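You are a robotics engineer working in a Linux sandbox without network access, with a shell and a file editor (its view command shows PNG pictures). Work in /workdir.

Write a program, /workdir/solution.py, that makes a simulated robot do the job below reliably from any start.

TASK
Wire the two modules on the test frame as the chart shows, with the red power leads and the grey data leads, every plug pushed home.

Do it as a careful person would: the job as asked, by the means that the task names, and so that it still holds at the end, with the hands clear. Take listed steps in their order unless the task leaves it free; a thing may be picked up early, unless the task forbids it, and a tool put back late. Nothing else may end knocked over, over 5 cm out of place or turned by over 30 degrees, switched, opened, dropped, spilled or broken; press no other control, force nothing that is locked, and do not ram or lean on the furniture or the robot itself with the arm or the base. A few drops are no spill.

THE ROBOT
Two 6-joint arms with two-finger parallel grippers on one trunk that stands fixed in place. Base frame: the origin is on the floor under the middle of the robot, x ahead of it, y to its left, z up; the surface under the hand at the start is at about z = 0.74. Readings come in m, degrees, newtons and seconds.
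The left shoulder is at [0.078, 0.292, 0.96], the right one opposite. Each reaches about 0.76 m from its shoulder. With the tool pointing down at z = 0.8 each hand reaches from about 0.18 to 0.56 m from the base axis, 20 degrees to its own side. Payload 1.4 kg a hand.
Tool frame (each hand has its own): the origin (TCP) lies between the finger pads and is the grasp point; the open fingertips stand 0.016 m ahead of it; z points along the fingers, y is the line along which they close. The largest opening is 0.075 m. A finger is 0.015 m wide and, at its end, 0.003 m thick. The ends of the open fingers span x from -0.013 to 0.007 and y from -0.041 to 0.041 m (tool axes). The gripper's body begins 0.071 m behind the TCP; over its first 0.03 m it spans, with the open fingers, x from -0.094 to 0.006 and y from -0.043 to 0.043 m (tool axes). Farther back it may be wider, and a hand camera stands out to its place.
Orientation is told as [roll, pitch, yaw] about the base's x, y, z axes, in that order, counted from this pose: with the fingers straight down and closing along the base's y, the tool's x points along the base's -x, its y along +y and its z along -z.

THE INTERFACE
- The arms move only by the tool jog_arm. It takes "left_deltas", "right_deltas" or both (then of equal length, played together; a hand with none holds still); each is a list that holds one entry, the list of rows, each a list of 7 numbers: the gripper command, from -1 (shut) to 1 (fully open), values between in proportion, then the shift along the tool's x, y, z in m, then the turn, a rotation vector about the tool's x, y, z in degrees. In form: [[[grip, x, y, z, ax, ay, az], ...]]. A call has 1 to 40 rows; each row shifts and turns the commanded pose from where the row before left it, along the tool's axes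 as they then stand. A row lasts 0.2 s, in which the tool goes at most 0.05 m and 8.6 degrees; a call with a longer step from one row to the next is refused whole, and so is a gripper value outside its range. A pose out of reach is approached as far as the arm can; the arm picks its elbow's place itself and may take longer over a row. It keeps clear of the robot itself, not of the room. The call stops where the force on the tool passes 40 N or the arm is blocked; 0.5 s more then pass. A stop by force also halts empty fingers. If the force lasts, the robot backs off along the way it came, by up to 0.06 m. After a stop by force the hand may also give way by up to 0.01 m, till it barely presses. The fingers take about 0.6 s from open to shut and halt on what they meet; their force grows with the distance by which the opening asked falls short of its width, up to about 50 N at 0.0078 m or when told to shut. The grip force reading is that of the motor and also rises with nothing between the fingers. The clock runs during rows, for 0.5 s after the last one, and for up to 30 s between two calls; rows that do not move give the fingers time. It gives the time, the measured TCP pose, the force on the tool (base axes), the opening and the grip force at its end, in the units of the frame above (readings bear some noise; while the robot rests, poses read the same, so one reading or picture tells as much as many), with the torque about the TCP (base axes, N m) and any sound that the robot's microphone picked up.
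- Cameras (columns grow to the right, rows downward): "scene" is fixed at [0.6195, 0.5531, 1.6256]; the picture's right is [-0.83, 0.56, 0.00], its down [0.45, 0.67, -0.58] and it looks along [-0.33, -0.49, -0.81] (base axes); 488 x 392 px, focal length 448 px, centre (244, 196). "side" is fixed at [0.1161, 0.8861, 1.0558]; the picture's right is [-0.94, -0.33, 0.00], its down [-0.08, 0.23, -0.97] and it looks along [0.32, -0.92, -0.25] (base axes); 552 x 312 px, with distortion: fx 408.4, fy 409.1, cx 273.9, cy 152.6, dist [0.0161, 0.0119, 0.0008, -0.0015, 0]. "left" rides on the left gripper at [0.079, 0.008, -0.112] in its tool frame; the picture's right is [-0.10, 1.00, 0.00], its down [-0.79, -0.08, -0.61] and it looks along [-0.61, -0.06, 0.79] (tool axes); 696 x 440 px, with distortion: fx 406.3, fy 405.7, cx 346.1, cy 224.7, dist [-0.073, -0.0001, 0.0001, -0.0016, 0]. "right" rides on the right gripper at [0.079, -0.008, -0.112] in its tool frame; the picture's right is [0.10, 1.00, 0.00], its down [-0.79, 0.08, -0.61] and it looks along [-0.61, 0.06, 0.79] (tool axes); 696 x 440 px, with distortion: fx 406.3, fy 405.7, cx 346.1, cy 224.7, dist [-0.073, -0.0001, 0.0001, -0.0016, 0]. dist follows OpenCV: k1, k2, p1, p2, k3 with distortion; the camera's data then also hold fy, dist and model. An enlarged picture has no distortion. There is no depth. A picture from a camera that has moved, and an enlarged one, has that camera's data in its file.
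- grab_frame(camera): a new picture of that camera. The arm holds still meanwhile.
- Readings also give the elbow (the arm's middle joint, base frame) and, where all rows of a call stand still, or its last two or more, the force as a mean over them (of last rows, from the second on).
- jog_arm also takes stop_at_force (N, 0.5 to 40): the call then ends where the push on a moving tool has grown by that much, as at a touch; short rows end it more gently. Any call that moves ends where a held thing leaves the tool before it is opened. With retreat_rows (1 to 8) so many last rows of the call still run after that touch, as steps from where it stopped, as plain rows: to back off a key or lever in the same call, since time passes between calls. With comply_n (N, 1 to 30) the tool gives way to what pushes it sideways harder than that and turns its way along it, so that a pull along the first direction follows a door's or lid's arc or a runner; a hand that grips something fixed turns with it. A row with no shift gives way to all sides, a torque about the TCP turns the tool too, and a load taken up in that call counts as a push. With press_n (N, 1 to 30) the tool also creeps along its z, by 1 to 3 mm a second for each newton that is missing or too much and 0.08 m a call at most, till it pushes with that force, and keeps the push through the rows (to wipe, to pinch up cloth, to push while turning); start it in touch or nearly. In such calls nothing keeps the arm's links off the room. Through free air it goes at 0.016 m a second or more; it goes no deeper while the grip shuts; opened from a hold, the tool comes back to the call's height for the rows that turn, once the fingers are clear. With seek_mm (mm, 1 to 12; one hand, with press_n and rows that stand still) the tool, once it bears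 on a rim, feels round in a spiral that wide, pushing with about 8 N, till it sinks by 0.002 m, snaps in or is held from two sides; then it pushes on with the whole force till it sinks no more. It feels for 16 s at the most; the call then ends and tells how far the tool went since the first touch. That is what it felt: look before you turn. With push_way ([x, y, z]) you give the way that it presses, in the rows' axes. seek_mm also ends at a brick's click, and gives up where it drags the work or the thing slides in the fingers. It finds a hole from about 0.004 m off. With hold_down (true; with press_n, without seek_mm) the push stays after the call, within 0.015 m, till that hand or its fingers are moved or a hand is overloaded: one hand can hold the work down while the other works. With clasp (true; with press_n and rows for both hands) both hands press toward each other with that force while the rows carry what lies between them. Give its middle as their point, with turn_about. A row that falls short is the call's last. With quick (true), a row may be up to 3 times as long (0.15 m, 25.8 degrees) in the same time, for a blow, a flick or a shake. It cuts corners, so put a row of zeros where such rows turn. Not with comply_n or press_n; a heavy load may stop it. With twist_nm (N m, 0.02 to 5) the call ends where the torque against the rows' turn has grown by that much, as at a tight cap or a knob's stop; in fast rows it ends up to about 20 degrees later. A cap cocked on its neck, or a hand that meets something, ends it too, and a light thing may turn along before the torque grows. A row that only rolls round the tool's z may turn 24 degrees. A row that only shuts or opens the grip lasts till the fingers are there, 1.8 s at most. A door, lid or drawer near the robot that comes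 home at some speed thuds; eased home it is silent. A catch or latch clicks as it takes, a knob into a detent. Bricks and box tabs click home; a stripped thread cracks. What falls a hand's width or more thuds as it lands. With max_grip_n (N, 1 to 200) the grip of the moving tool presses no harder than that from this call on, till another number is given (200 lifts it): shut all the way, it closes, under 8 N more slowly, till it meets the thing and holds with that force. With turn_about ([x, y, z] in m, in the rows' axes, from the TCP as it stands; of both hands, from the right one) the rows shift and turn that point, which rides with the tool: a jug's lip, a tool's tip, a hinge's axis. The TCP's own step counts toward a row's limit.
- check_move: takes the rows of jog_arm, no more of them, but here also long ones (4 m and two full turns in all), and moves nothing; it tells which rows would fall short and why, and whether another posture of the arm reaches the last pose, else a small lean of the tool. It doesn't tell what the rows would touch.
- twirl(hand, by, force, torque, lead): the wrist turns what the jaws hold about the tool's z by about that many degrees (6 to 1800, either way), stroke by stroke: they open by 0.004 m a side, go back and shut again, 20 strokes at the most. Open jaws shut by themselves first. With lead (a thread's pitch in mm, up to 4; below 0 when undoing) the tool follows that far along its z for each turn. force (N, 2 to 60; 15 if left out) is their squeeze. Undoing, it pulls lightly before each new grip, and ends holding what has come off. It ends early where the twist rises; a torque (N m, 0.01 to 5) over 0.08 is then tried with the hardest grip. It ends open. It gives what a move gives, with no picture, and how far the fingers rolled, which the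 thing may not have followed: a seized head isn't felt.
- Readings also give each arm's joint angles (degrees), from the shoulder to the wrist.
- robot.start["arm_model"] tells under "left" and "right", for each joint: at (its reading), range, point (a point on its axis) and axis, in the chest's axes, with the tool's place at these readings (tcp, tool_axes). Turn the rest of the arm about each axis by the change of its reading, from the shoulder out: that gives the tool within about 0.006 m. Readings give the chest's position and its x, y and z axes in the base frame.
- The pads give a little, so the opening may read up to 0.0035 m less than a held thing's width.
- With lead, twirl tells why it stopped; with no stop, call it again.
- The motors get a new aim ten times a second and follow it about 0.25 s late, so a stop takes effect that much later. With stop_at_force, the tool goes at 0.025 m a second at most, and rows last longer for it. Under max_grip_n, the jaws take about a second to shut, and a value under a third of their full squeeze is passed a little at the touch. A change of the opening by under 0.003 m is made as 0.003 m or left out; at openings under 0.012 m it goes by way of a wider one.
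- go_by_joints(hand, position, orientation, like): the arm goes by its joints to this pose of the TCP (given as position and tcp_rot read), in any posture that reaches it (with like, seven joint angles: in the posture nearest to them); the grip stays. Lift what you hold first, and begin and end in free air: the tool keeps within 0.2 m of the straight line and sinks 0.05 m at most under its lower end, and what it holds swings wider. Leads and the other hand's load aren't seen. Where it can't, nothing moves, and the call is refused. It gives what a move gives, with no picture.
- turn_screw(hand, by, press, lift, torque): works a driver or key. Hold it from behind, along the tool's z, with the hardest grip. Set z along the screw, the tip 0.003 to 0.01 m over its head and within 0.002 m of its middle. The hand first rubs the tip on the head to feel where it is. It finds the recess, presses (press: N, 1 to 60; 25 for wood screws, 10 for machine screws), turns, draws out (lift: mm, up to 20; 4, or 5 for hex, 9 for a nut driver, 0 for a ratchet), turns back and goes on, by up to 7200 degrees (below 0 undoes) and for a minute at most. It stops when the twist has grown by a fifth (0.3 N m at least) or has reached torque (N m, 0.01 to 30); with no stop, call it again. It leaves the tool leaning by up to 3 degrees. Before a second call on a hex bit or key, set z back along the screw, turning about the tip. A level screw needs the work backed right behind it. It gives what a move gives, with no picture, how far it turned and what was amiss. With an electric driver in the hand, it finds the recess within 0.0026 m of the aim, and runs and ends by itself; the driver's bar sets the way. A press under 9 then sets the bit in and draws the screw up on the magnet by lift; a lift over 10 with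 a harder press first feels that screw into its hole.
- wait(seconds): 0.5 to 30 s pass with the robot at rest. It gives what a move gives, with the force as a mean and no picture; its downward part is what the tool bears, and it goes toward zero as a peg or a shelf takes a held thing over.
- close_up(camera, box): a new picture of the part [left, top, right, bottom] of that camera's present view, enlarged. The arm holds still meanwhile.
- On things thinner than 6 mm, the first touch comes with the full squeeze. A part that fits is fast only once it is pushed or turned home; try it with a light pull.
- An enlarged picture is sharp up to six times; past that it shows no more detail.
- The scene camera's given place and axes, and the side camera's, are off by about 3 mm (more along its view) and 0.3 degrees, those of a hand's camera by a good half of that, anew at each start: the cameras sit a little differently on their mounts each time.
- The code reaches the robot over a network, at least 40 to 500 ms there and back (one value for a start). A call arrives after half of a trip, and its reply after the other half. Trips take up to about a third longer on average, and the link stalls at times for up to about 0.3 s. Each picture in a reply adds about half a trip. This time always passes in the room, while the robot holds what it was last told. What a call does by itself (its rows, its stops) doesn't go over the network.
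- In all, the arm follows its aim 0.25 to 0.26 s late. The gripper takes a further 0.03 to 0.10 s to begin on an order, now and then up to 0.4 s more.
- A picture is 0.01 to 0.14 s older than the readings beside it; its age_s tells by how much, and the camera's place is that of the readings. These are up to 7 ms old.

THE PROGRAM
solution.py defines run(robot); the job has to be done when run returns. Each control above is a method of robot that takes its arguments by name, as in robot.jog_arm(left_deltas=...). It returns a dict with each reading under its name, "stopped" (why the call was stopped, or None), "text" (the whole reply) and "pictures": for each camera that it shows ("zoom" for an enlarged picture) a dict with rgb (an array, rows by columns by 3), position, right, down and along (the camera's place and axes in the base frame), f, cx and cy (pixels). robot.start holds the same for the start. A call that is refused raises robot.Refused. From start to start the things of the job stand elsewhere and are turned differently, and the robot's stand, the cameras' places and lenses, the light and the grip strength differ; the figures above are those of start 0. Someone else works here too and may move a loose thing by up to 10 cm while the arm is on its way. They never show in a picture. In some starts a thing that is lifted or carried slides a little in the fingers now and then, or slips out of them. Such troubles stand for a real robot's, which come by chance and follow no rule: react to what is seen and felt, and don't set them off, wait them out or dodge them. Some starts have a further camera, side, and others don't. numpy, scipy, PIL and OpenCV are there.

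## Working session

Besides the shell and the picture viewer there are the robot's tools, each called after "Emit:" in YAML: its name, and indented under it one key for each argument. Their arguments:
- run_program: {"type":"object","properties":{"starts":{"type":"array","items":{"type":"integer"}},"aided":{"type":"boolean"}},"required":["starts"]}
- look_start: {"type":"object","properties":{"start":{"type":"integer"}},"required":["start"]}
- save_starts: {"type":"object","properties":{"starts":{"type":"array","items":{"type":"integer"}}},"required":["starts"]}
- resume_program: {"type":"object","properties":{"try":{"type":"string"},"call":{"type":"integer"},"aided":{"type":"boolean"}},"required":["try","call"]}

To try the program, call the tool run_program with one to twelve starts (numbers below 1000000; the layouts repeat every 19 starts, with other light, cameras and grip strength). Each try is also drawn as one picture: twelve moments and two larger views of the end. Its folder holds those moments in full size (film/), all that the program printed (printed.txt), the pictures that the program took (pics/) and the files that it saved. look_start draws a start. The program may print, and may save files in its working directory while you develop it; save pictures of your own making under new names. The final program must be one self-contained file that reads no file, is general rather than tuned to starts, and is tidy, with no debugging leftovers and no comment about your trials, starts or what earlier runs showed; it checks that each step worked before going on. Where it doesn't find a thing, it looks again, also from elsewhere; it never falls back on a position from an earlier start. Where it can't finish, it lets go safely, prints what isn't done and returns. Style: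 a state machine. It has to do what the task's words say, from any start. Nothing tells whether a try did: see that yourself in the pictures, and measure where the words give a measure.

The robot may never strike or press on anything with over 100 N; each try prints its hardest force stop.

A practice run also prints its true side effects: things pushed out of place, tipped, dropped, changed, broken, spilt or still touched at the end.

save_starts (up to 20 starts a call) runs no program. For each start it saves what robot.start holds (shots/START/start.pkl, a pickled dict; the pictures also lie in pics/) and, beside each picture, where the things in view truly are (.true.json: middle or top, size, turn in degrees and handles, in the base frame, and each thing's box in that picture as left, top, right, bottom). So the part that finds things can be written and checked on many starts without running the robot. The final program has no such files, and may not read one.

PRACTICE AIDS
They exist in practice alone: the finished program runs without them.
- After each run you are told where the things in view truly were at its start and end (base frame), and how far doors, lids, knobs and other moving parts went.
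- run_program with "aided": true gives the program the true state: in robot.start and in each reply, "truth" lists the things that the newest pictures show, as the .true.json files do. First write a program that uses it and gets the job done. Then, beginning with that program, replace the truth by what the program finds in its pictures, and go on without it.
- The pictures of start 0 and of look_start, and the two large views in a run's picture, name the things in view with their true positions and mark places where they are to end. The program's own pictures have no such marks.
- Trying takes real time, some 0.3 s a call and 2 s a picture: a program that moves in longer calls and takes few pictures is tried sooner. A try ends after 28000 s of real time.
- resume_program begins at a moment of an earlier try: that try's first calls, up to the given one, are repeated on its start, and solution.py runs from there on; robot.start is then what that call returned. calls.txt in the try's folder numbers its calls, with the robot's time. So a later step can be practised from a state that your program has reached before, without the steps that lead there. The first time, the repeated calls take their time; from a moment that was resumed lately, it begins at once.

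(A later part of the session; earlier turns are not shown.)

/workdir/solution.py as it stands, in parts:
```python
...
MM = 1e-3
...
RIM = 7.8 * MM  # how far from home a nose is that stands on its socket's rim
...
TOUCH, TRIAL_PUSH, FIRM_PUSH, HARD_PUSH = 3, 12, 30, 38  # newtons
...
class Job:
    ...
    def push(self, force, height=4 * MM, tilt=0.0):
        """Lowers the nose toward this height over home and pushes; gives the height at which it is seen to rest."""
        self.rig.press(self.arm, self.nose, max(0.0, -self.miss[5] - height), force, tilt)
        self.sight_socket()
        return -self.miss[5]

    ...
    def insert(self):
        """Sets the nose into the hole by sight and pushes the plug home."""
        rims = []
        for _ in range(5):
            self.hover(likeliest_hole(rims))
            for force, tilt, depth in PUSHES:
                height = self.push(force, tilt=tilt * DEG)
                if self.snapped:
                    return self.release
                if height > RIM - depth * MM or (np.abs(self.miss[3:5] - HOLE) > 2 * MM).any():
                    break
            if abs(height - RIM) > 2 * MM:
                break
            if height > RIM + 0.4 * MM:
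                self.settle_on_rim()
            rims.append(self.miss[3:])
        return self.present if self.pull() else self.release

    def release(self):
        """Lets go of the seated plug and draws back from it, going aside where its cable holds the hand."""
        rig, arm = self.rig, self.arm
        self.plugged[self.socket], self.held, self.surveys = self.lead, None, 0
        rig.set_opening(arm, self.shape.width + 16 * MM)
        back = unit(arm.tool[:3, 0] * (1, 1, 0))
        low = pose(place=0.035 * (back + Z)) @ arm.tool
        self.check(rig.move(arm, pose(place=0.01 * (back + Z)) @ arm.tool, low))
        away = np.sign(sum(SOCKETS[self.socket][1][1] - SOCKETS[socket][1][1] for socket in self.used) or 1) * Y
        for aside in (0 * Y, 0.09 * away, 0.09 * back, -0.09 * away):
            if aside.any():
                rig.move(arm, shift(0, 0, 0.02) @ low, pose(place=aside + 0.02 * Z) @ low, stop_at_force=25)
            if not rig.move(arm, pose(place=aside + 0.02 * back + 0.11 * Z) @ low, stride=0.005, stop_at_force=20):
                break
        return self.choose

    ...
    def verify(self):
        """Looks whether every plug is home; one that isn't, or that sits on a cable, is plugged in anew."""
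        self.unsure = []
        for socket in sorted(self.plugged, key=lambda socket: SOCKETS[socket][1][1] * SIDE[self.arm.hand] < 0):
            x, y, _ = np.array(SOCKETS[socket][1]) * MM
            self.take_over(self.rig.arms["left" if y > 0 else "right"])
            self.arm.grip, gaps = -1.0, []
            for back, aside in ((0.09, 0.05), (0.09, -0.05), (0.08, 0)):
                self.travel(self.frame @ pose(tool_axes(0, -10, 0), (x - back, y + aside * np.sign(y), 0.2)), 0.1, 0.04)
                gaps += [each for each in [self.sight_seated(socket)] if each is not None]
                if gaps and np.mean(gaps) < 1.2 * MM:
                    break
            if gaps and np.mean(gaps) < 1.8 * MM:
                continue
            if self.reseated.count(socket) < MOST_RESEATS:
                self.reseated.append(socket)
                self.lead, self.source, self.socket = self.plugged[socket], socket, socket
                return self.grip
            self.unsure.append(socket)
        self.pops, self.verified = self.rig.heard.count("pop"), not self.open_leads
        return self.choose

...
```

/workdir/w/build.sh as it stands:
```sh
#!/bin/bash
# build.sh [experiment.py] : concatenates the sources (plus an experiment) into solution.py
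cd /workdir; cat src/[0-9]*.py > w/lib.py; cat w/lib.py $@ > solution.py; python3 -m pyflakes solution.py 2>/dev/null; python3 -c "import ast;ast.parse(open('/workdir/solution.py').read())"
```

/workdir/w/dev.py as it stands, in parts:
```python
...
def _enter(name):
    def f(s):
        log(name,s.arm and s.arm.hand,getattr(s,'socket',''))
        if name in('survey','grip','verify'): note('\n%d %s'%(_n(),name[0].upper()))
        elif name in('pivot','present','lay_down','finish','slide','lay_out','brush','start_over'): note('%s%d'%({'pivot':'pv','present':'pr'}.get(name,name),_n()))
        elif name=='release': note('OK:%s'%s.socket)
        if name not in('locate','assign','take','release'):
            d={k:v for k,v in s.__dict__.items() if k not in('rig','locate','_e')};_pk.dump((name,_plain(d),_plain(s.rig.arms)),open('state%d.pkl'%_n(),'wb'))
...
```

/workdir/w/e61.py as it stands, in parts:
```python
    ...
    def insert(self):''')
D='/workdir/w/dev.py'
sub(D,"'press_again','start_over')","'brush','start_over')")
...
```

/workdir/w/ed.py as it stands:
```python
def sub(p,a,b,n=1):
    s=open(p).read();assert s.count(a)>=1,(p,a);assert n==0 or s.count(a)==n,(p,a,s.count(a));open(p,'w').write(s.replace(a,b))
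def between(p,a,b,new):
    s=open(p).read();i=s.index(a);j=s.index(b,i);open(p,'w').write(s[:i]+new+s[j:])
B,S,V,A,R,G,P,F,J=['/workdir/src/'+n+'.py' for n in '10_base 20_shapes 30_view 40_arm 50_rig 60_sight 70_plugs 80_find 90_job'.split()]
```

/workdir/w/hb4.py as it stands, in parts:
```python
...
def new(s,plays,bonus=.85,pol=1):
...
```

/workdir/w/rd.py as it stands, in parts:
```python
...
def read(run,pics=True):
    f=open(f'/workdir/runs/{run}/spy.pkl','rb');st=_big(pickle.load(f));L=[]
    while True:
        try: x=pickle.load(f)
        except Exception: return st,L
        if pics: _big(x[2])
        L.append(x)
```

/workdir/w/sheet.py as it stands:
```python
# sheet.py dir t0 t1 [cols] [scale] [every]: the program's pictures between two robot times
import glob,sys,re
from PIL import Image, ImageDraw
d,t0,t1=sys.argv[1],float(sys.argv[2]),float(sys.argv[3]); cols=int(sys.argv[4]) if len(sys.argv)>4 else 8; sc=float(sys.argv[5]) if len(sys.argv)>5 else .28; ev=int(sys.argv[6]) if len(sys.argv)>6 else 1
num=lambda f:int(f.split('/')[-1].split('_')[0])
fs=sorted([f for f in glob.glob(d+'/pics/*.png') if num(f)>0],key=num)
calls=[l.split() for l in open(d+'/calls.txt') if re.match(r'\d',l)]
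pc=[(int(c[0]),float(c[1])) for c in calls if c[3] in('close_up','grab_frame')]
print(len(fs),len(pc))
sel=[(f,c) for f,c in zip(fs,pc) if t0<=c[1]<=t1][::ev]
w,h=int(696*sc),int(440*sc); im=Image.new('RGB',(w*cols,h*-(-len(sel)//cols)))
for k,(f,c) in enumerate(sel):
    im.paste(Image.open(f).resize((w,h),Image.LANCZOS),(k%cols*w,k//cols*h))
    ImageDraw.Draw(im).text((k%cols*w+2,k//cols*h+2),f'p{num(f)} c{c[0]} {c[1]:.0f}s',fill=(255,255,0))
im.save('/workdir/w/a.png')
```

```bash
cd /workdir && cp solution.py backup_069.py && python3 - <<'E'
import sys; sys.path.insert(0,'/workdir/w')
from ed import *
sub(J,'''                if self.snapped:
                    return self.release
                if height > RIM''','''                if self.snapped:
                    return self.press_home if force < FIRM_PUSH or height > 0.4 * MM else self.release
                if height > RIM''')
sub(J,'''    def release(self):
''','''    def press_home(self):
        """Pushes on a plug that has snapped a little short of home."""
        self.push(FIRM_PUSH)
        return self.release

    def release(self):
''')
sub(J,"if gaps and np.mean(gaps) < 1.8 * MM:","if gaps and np.mean(gaps) < 1.5 * MM:")
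E
w/build.sh; diff solution.py backup_069.py; python3 w/sheet.py runs/069_start582027 90 1750 12 0.19 4
```

```text
1772c1772
<                     return self.press_home if force < FIRM_PUSH or height > 0.4 * MM else self.release
---
>                     return self.release
1782,1786d1781
<     def press_home(self):
<         """Pushes on a plug that has snapped a little short of home."""
<         self.push(FIRM_PUSH)
<         return self.release
< 
1867c1862
<             if gaps and np.mean(gaps) < 1.5 * MM:
---
>             if gaps and np.mean(gaps) < 1.8 * MM:
426 426
```

View /workdir/w/a.png

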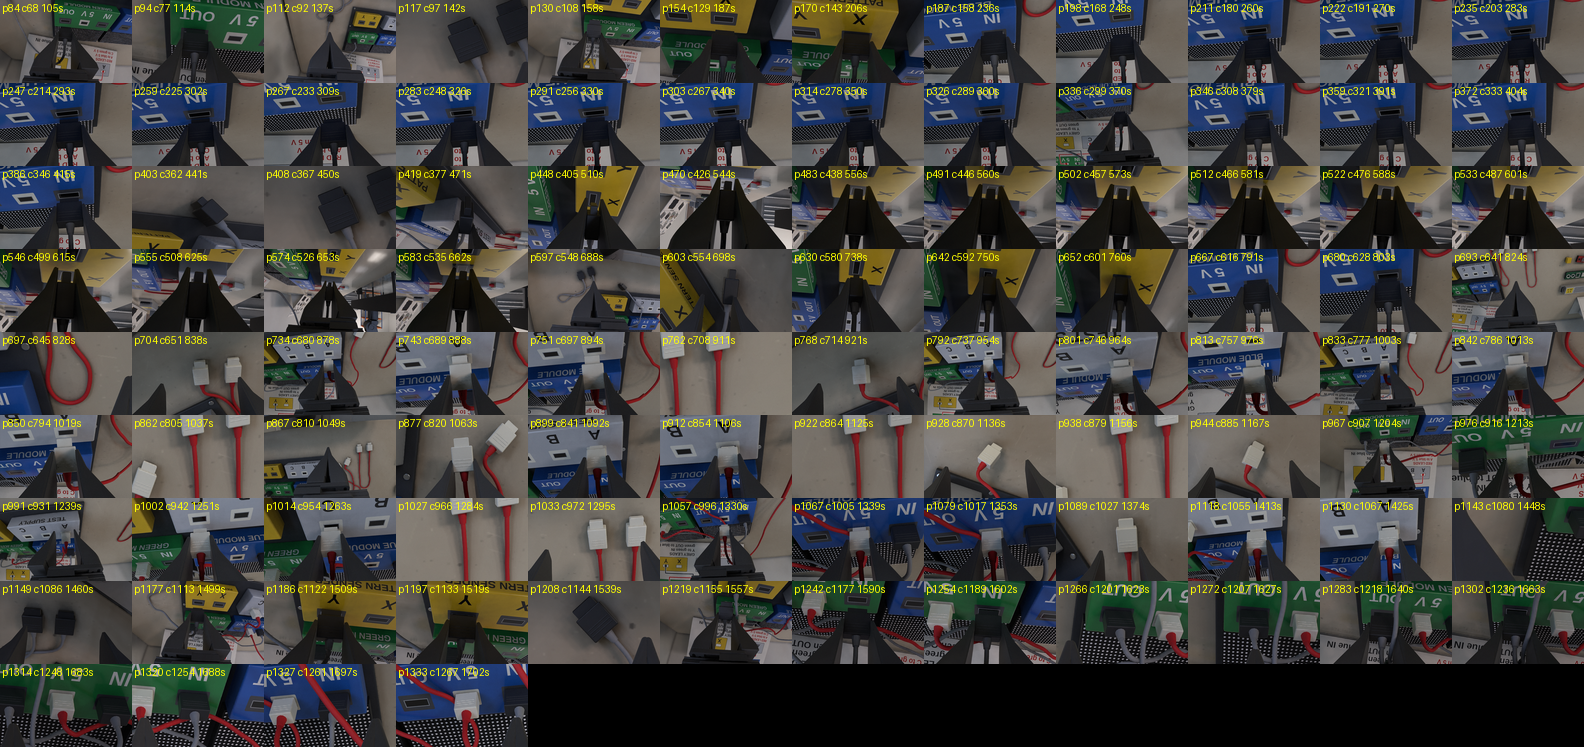

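```bash
cd /workdir && python3 w/sheet.py runs/069_start582027 500 690 6 0.38 2 && cp w/a.png w/b.png && python3 w/sheet.py runs/069_start582027 200 300 6 0.38 1
```

```text
426 426
426 426
```

View /workdir/w/a.png

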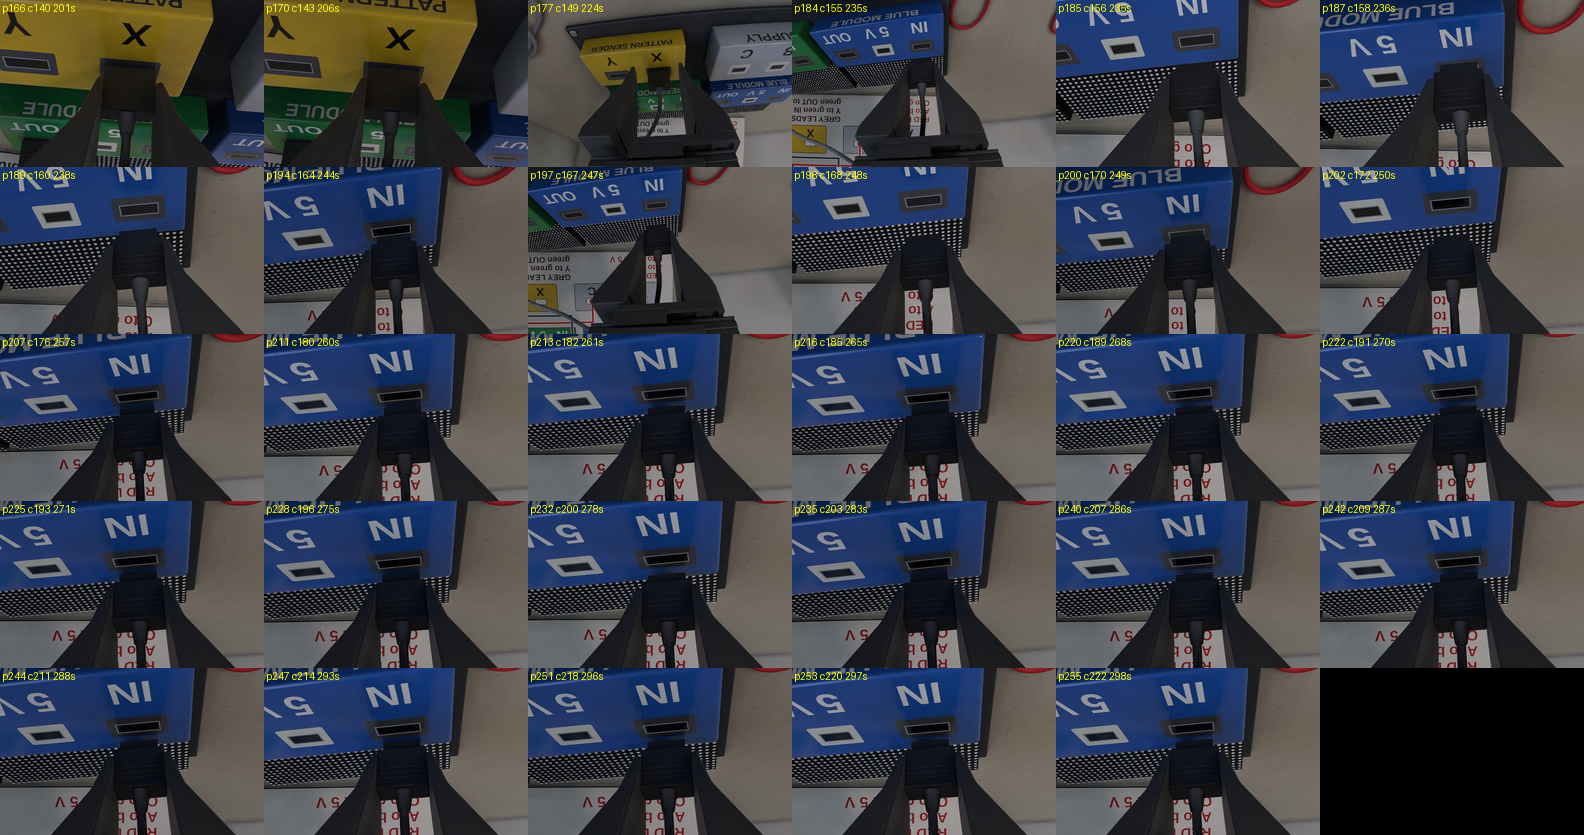

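View /workdir/w/b.png

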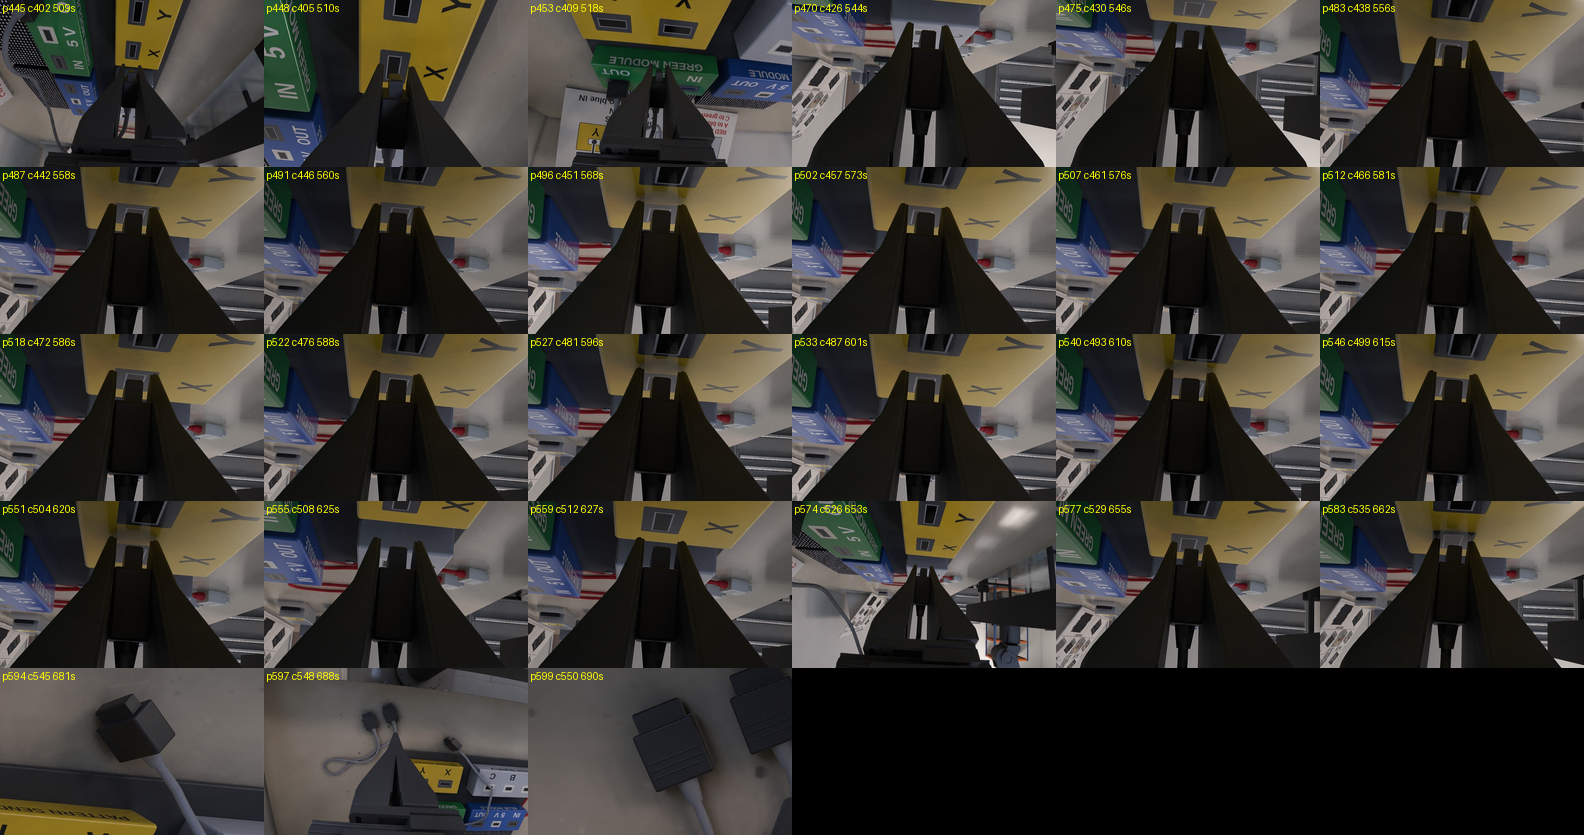

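```bash
cd /workdir && python3 - <<'E'
from PIL import Image, ImageDraw
import numpy as np
ids=[185,189,194,198,202,207]
im=Image.new('RGB',(3*500,2*440))
for k,i in enumerate(ids):
    a=np.asarray(Image.open(f'runs/069_start582027/pics/{i:03d}_zoom.png').convert('RGB')).astype(float)
    a=(255*(a/255)**0.5).astype(np.uint8)
    im.paste(Image.fromarray(a[:,98:598]),(k%3*500,k//3*440)); ImageDraw.Draw(im).text((k%3*500+3,k//3*440+3),str(i),fill=(255,255,0))
im.save('w/a.png')
E
cat src/70_plugs.py | sed -n 1,140p; grep -n "def fit_held" -B30 -A22 src/80_find.py
```

```text
# ---------------------------------------------------------------- plugs: their poses, and how to take them

HINGE_X = -2 * MM  # where along the hand's x a plug's hinge is put
PIVOT_SLIP = {"power": (2, 0, 1.8), "data": (2, 0, -1.9)}  # how a plug shifts in the fingers as it is turned (mm)
HOLE = np.array([-0.7, 0.15]) * MM  # where a nose that is in its hole appears to be, in the seat's axes
FINGER_REST = np.array([5.5, 0, 10]) * MM  # where the fingers rest on a box's edge while a plug is turned


def cube(place, half):
    """The corners of a cube of this half size (mm) round a place."""
    return np.array(place) + box_corners(-half, half, -half, half, -half, half)


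def lying(place, heading, tilt=0.0, roll=0.0):
    """Pose of a plug whose nose has this heading and dips by the tilt."""
    return pose(turn(Z * heading) @ turn(Y * tilt) @ np.c_[Z, -Y, X] @ turn(Z * roll), place)


def attitude(plug):
    """Heading, tilt and roll of a plug's pose."""
    return np.arctan2(plug[1, 2], plug[0, 2]), -np.arcsin(plug[2, 2]), np.arctan2(-plug[2, 1], plug[2, 0])


def wrapped(angle):
    return (angle + np.pi) % (2 * np.pi) - np.pi


def lean_of(held):
    """The angle from a held plug's nose to the fingers; it is the hand's lean when the plug stands upright."""
    return np.arctan2(held[0, 2], held[2, 2])


def trails(plugs):
    """Points of the table where these plugs and their cables lie, if those run straight."""
    lengths = np.outer(np.linspace(0, -0.18, 19), Z)
    return np.reshape([apply(lying(place_of(plug), attitude(plug)[0]), lengths)[:, :2] for plug in plugs], (-1, 2))


def barely_held(shape, held):
    """Whether a held plug has slid so far that its inmost corner is at the edge of the pads."""
    x, _, z = apply(held, shape.hinge) / MM
    return z > 14 or z - x > 18


def merit(fit):
    return fit.support * fit.amount ** 0.3


def level_spread(plug, tipping, turning, sideways, height):
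    """Covariance of a lying plug's pose, from standard deviations about and along level axes (degrees, mm)."""
    level = adjoint(pose(plug[:3, :3].T))
    return level @ spread((tipping, tipping, turning), (sideways, sideways, height)) @ level.T


def fit_plug(view, outline, candidates, reach, covariance, expected=None, count=4, resting=False):
    """The best fit of a plug that is within reach (mm) of one of the candidate poses; None if none shows."""
    millimetre = view.focal[0] * MM / view.depth(place_of(candidates[0]))
    blur = max(1.2, min(0.8, 0.06 * reach + 0.1) * millimetre)
    starts = [where for _, where in best_slide(view, outline, candidates, reach * millimetre, blur, count)]
    reaches = np.maximum(np.array([2.2, 1.5, 1.0, 0.7, 0.5]) * millimetre, 2.5)
    if resting:
        starts += [Fit(view, outline, start, level_spread(start, 0.3, 10, 6, 0.5), reaches[[0, 0, 1, 2]]).pose
                   for start in starts]
    fits = [Fit(view, outline, start, covariance, reaches[2 * (k >= count):], expected)
            for k, start in enumerate(starts)]
    return max(fits, key=merit, default=None)


def fit_lying(view, shape, place, headings, tilts=(0, 16), rolls=np.arange(0, 180, 22.5)):
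    """A plug that lies near this place, rolled and tilted in any way."""
    candidates = [lying(place, heading, tilt * DEG, roll * DEG)
                  for heading, tilt, roll in itertools.product(headings, tilts, rolls)]
    fit = fit_plug(view, shape.outline, candidates, 15, spread(15, 8), count=6, resting=True)
    if fit is None or not fit.amount:
        return None
    height = apply(fit.pose, shape.corners)[:, 2].min() - TABLE_Z
    sight = unit(place_of(fit.pose) - view.eye)
    rested = pose(place=sight * -(height + 0.4 * MM) / sight[2]) @ fit.pose
    if height < 6 * MM or fit.support < 0.8:
        return fit_plug(view, shape.outline, [rested], 1.5, spread(8, 2), rested)
    return fit


def fit_held(view, outline, tool, held, play):
    """A plug between the fingers, near where it is thought to be held.

    The play tells how far it may be off: in lean (degrees), across the line of sight and along it (mm).
    """
    turning, sliding, sinking = play
    centred = pose(turn(Y * lean_of(held)), held[:3, 3] * (1, 0, 1))
    sight = unit((centred[:3, 3] - apply(inverse(tool), view.eye)) * (1, 0, 1))
    axes = adjoint(pose(centred[:3, :3].T @ np.c_[np.cross(Y, sight), Y, sight]))
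    covariance = axes @ spread((1.5, turning, 1.5), (sliding, 1, sinking)) @ axes.T
    steps = int(np.ceil(turning / 3))
    candidates = [tool @ pose(place=sight * depth * MM) @ centred @ pose(turn(Y * 5 * step * DEG))
                  for step in range(-steps, steps + 1) for depth in ((-sinking, 0, sinking) if sinking > 3 else (0,))]
    return fit_plug(view, outline, candidates, 2 * sliding + 1, covariance, tool @ centred)


class Terrain:
    """What the hand has to keep clear of: blocks that stand on the table, each in axes of its own."""

    # The wall, the chart on its stand and the table's far side, in the test frame's axes.
    ROOM = [(-300, 900, -900, -482, 900), (225, 900, -330, 330, 30), (255, 900, -330, 330, 100),
            (300, 900, -330, 330, 270), (-200, 900, 480, 900, 45)]

    def __init__(self, frame=None, seated=(), loose=()):
        self.blocks = [(ROBOT_AXES, block) for block in (PLATFORM, *SHOULDERS)]
        if frame is not None:
            self.blocks += [(frame, block) for block in (*BOXES.values(), PLATE, PANELS, *self.ROOM)]
        for kind, (x, y, z) in map(SOCKETS.get, seated):
            self.blocks.append((frame, (x - 6.5, x + 6.5, y - BODY[kind][1], y + BODY[kind][1], z + 24)))
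            self.blocks.append((frame, (x - 4, x + 4, y - 4, y + 4, z + 38)))
        for plug in loose:
            self.blocks.append((pose(turn(Z * attitude(plug)[0]), (*plug[:2, 3], TABLE_Z)), (-13, 19, -11, 11, 13)))

    def clearance(self, points):
        """The least distance of these points from any block or the table."""
        least = (points[:, 2].min() - TABLE_Z) / MM + 2
        for where, (x0, x1, y0, y1, top) in self.blocks:
            x, y, z = apply(inverse(where), points).T / MM
            least = min(least, np.maximum.reduce([x0 - x, x - x1, y0 - y, y - y1, z - top]).min())
        return least * MM

    def hides(self, eye, points):
        """Which of the points lie in a block or behind one, as seen from the eye."""
        hidden = np.zeros(len(points), bool)
        for where, (x0, x1, y0, y1, top) in self.blocks:
            local = inverse(where)
            hidden |= hidden_by_box(apply(local, eye) / MM, apply(local, points) / MM, (x0, y0, -9), (x1, y1, top))
        return hidden

    def room_for(self, tool, opening):
        """The hand's clearance at this pose."""
        return self.clearance(apply(tool, hand_points(round(opening, 3))))

    def raised(self, tool, opening, clearance):
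        """The tool's pose, raised till the hand has this clearance (by 0.1 m at most)."""
        for height in np.arange(0, 0.1, 0.005):
```

View /workdir/w/a.png

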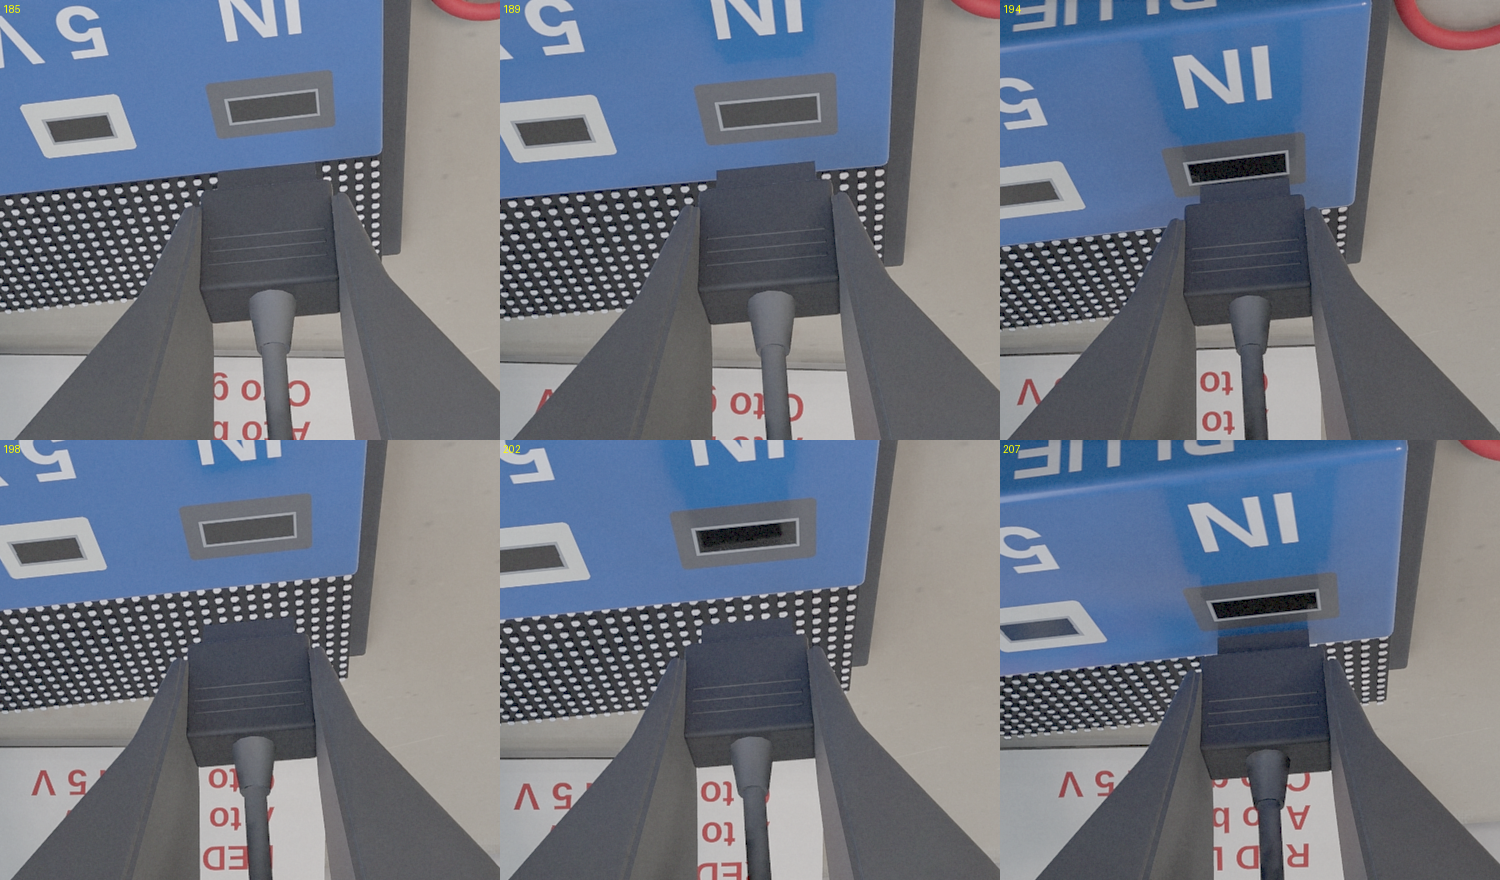

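```bash
cd /workdir && python3 - <<'E'
import re
s=open('w/dev.py').read()
s=s.replace("'lay_out','brush','start_over')","'lay_out','brush','start_over','press_home')")
open('w/dev.py','w').write(s)
E
EXTRA=w/x0.py w/b; tail -3 solution.py
```

```text
    except Exception: log(_tb.format_exc());note('CRASH');print(_tb.format_exc()[-600:])
    note('END%d'%_n());_J[0].rig.robot.made=-9;_snapshot(_J[0])
LIMIT=2400
```

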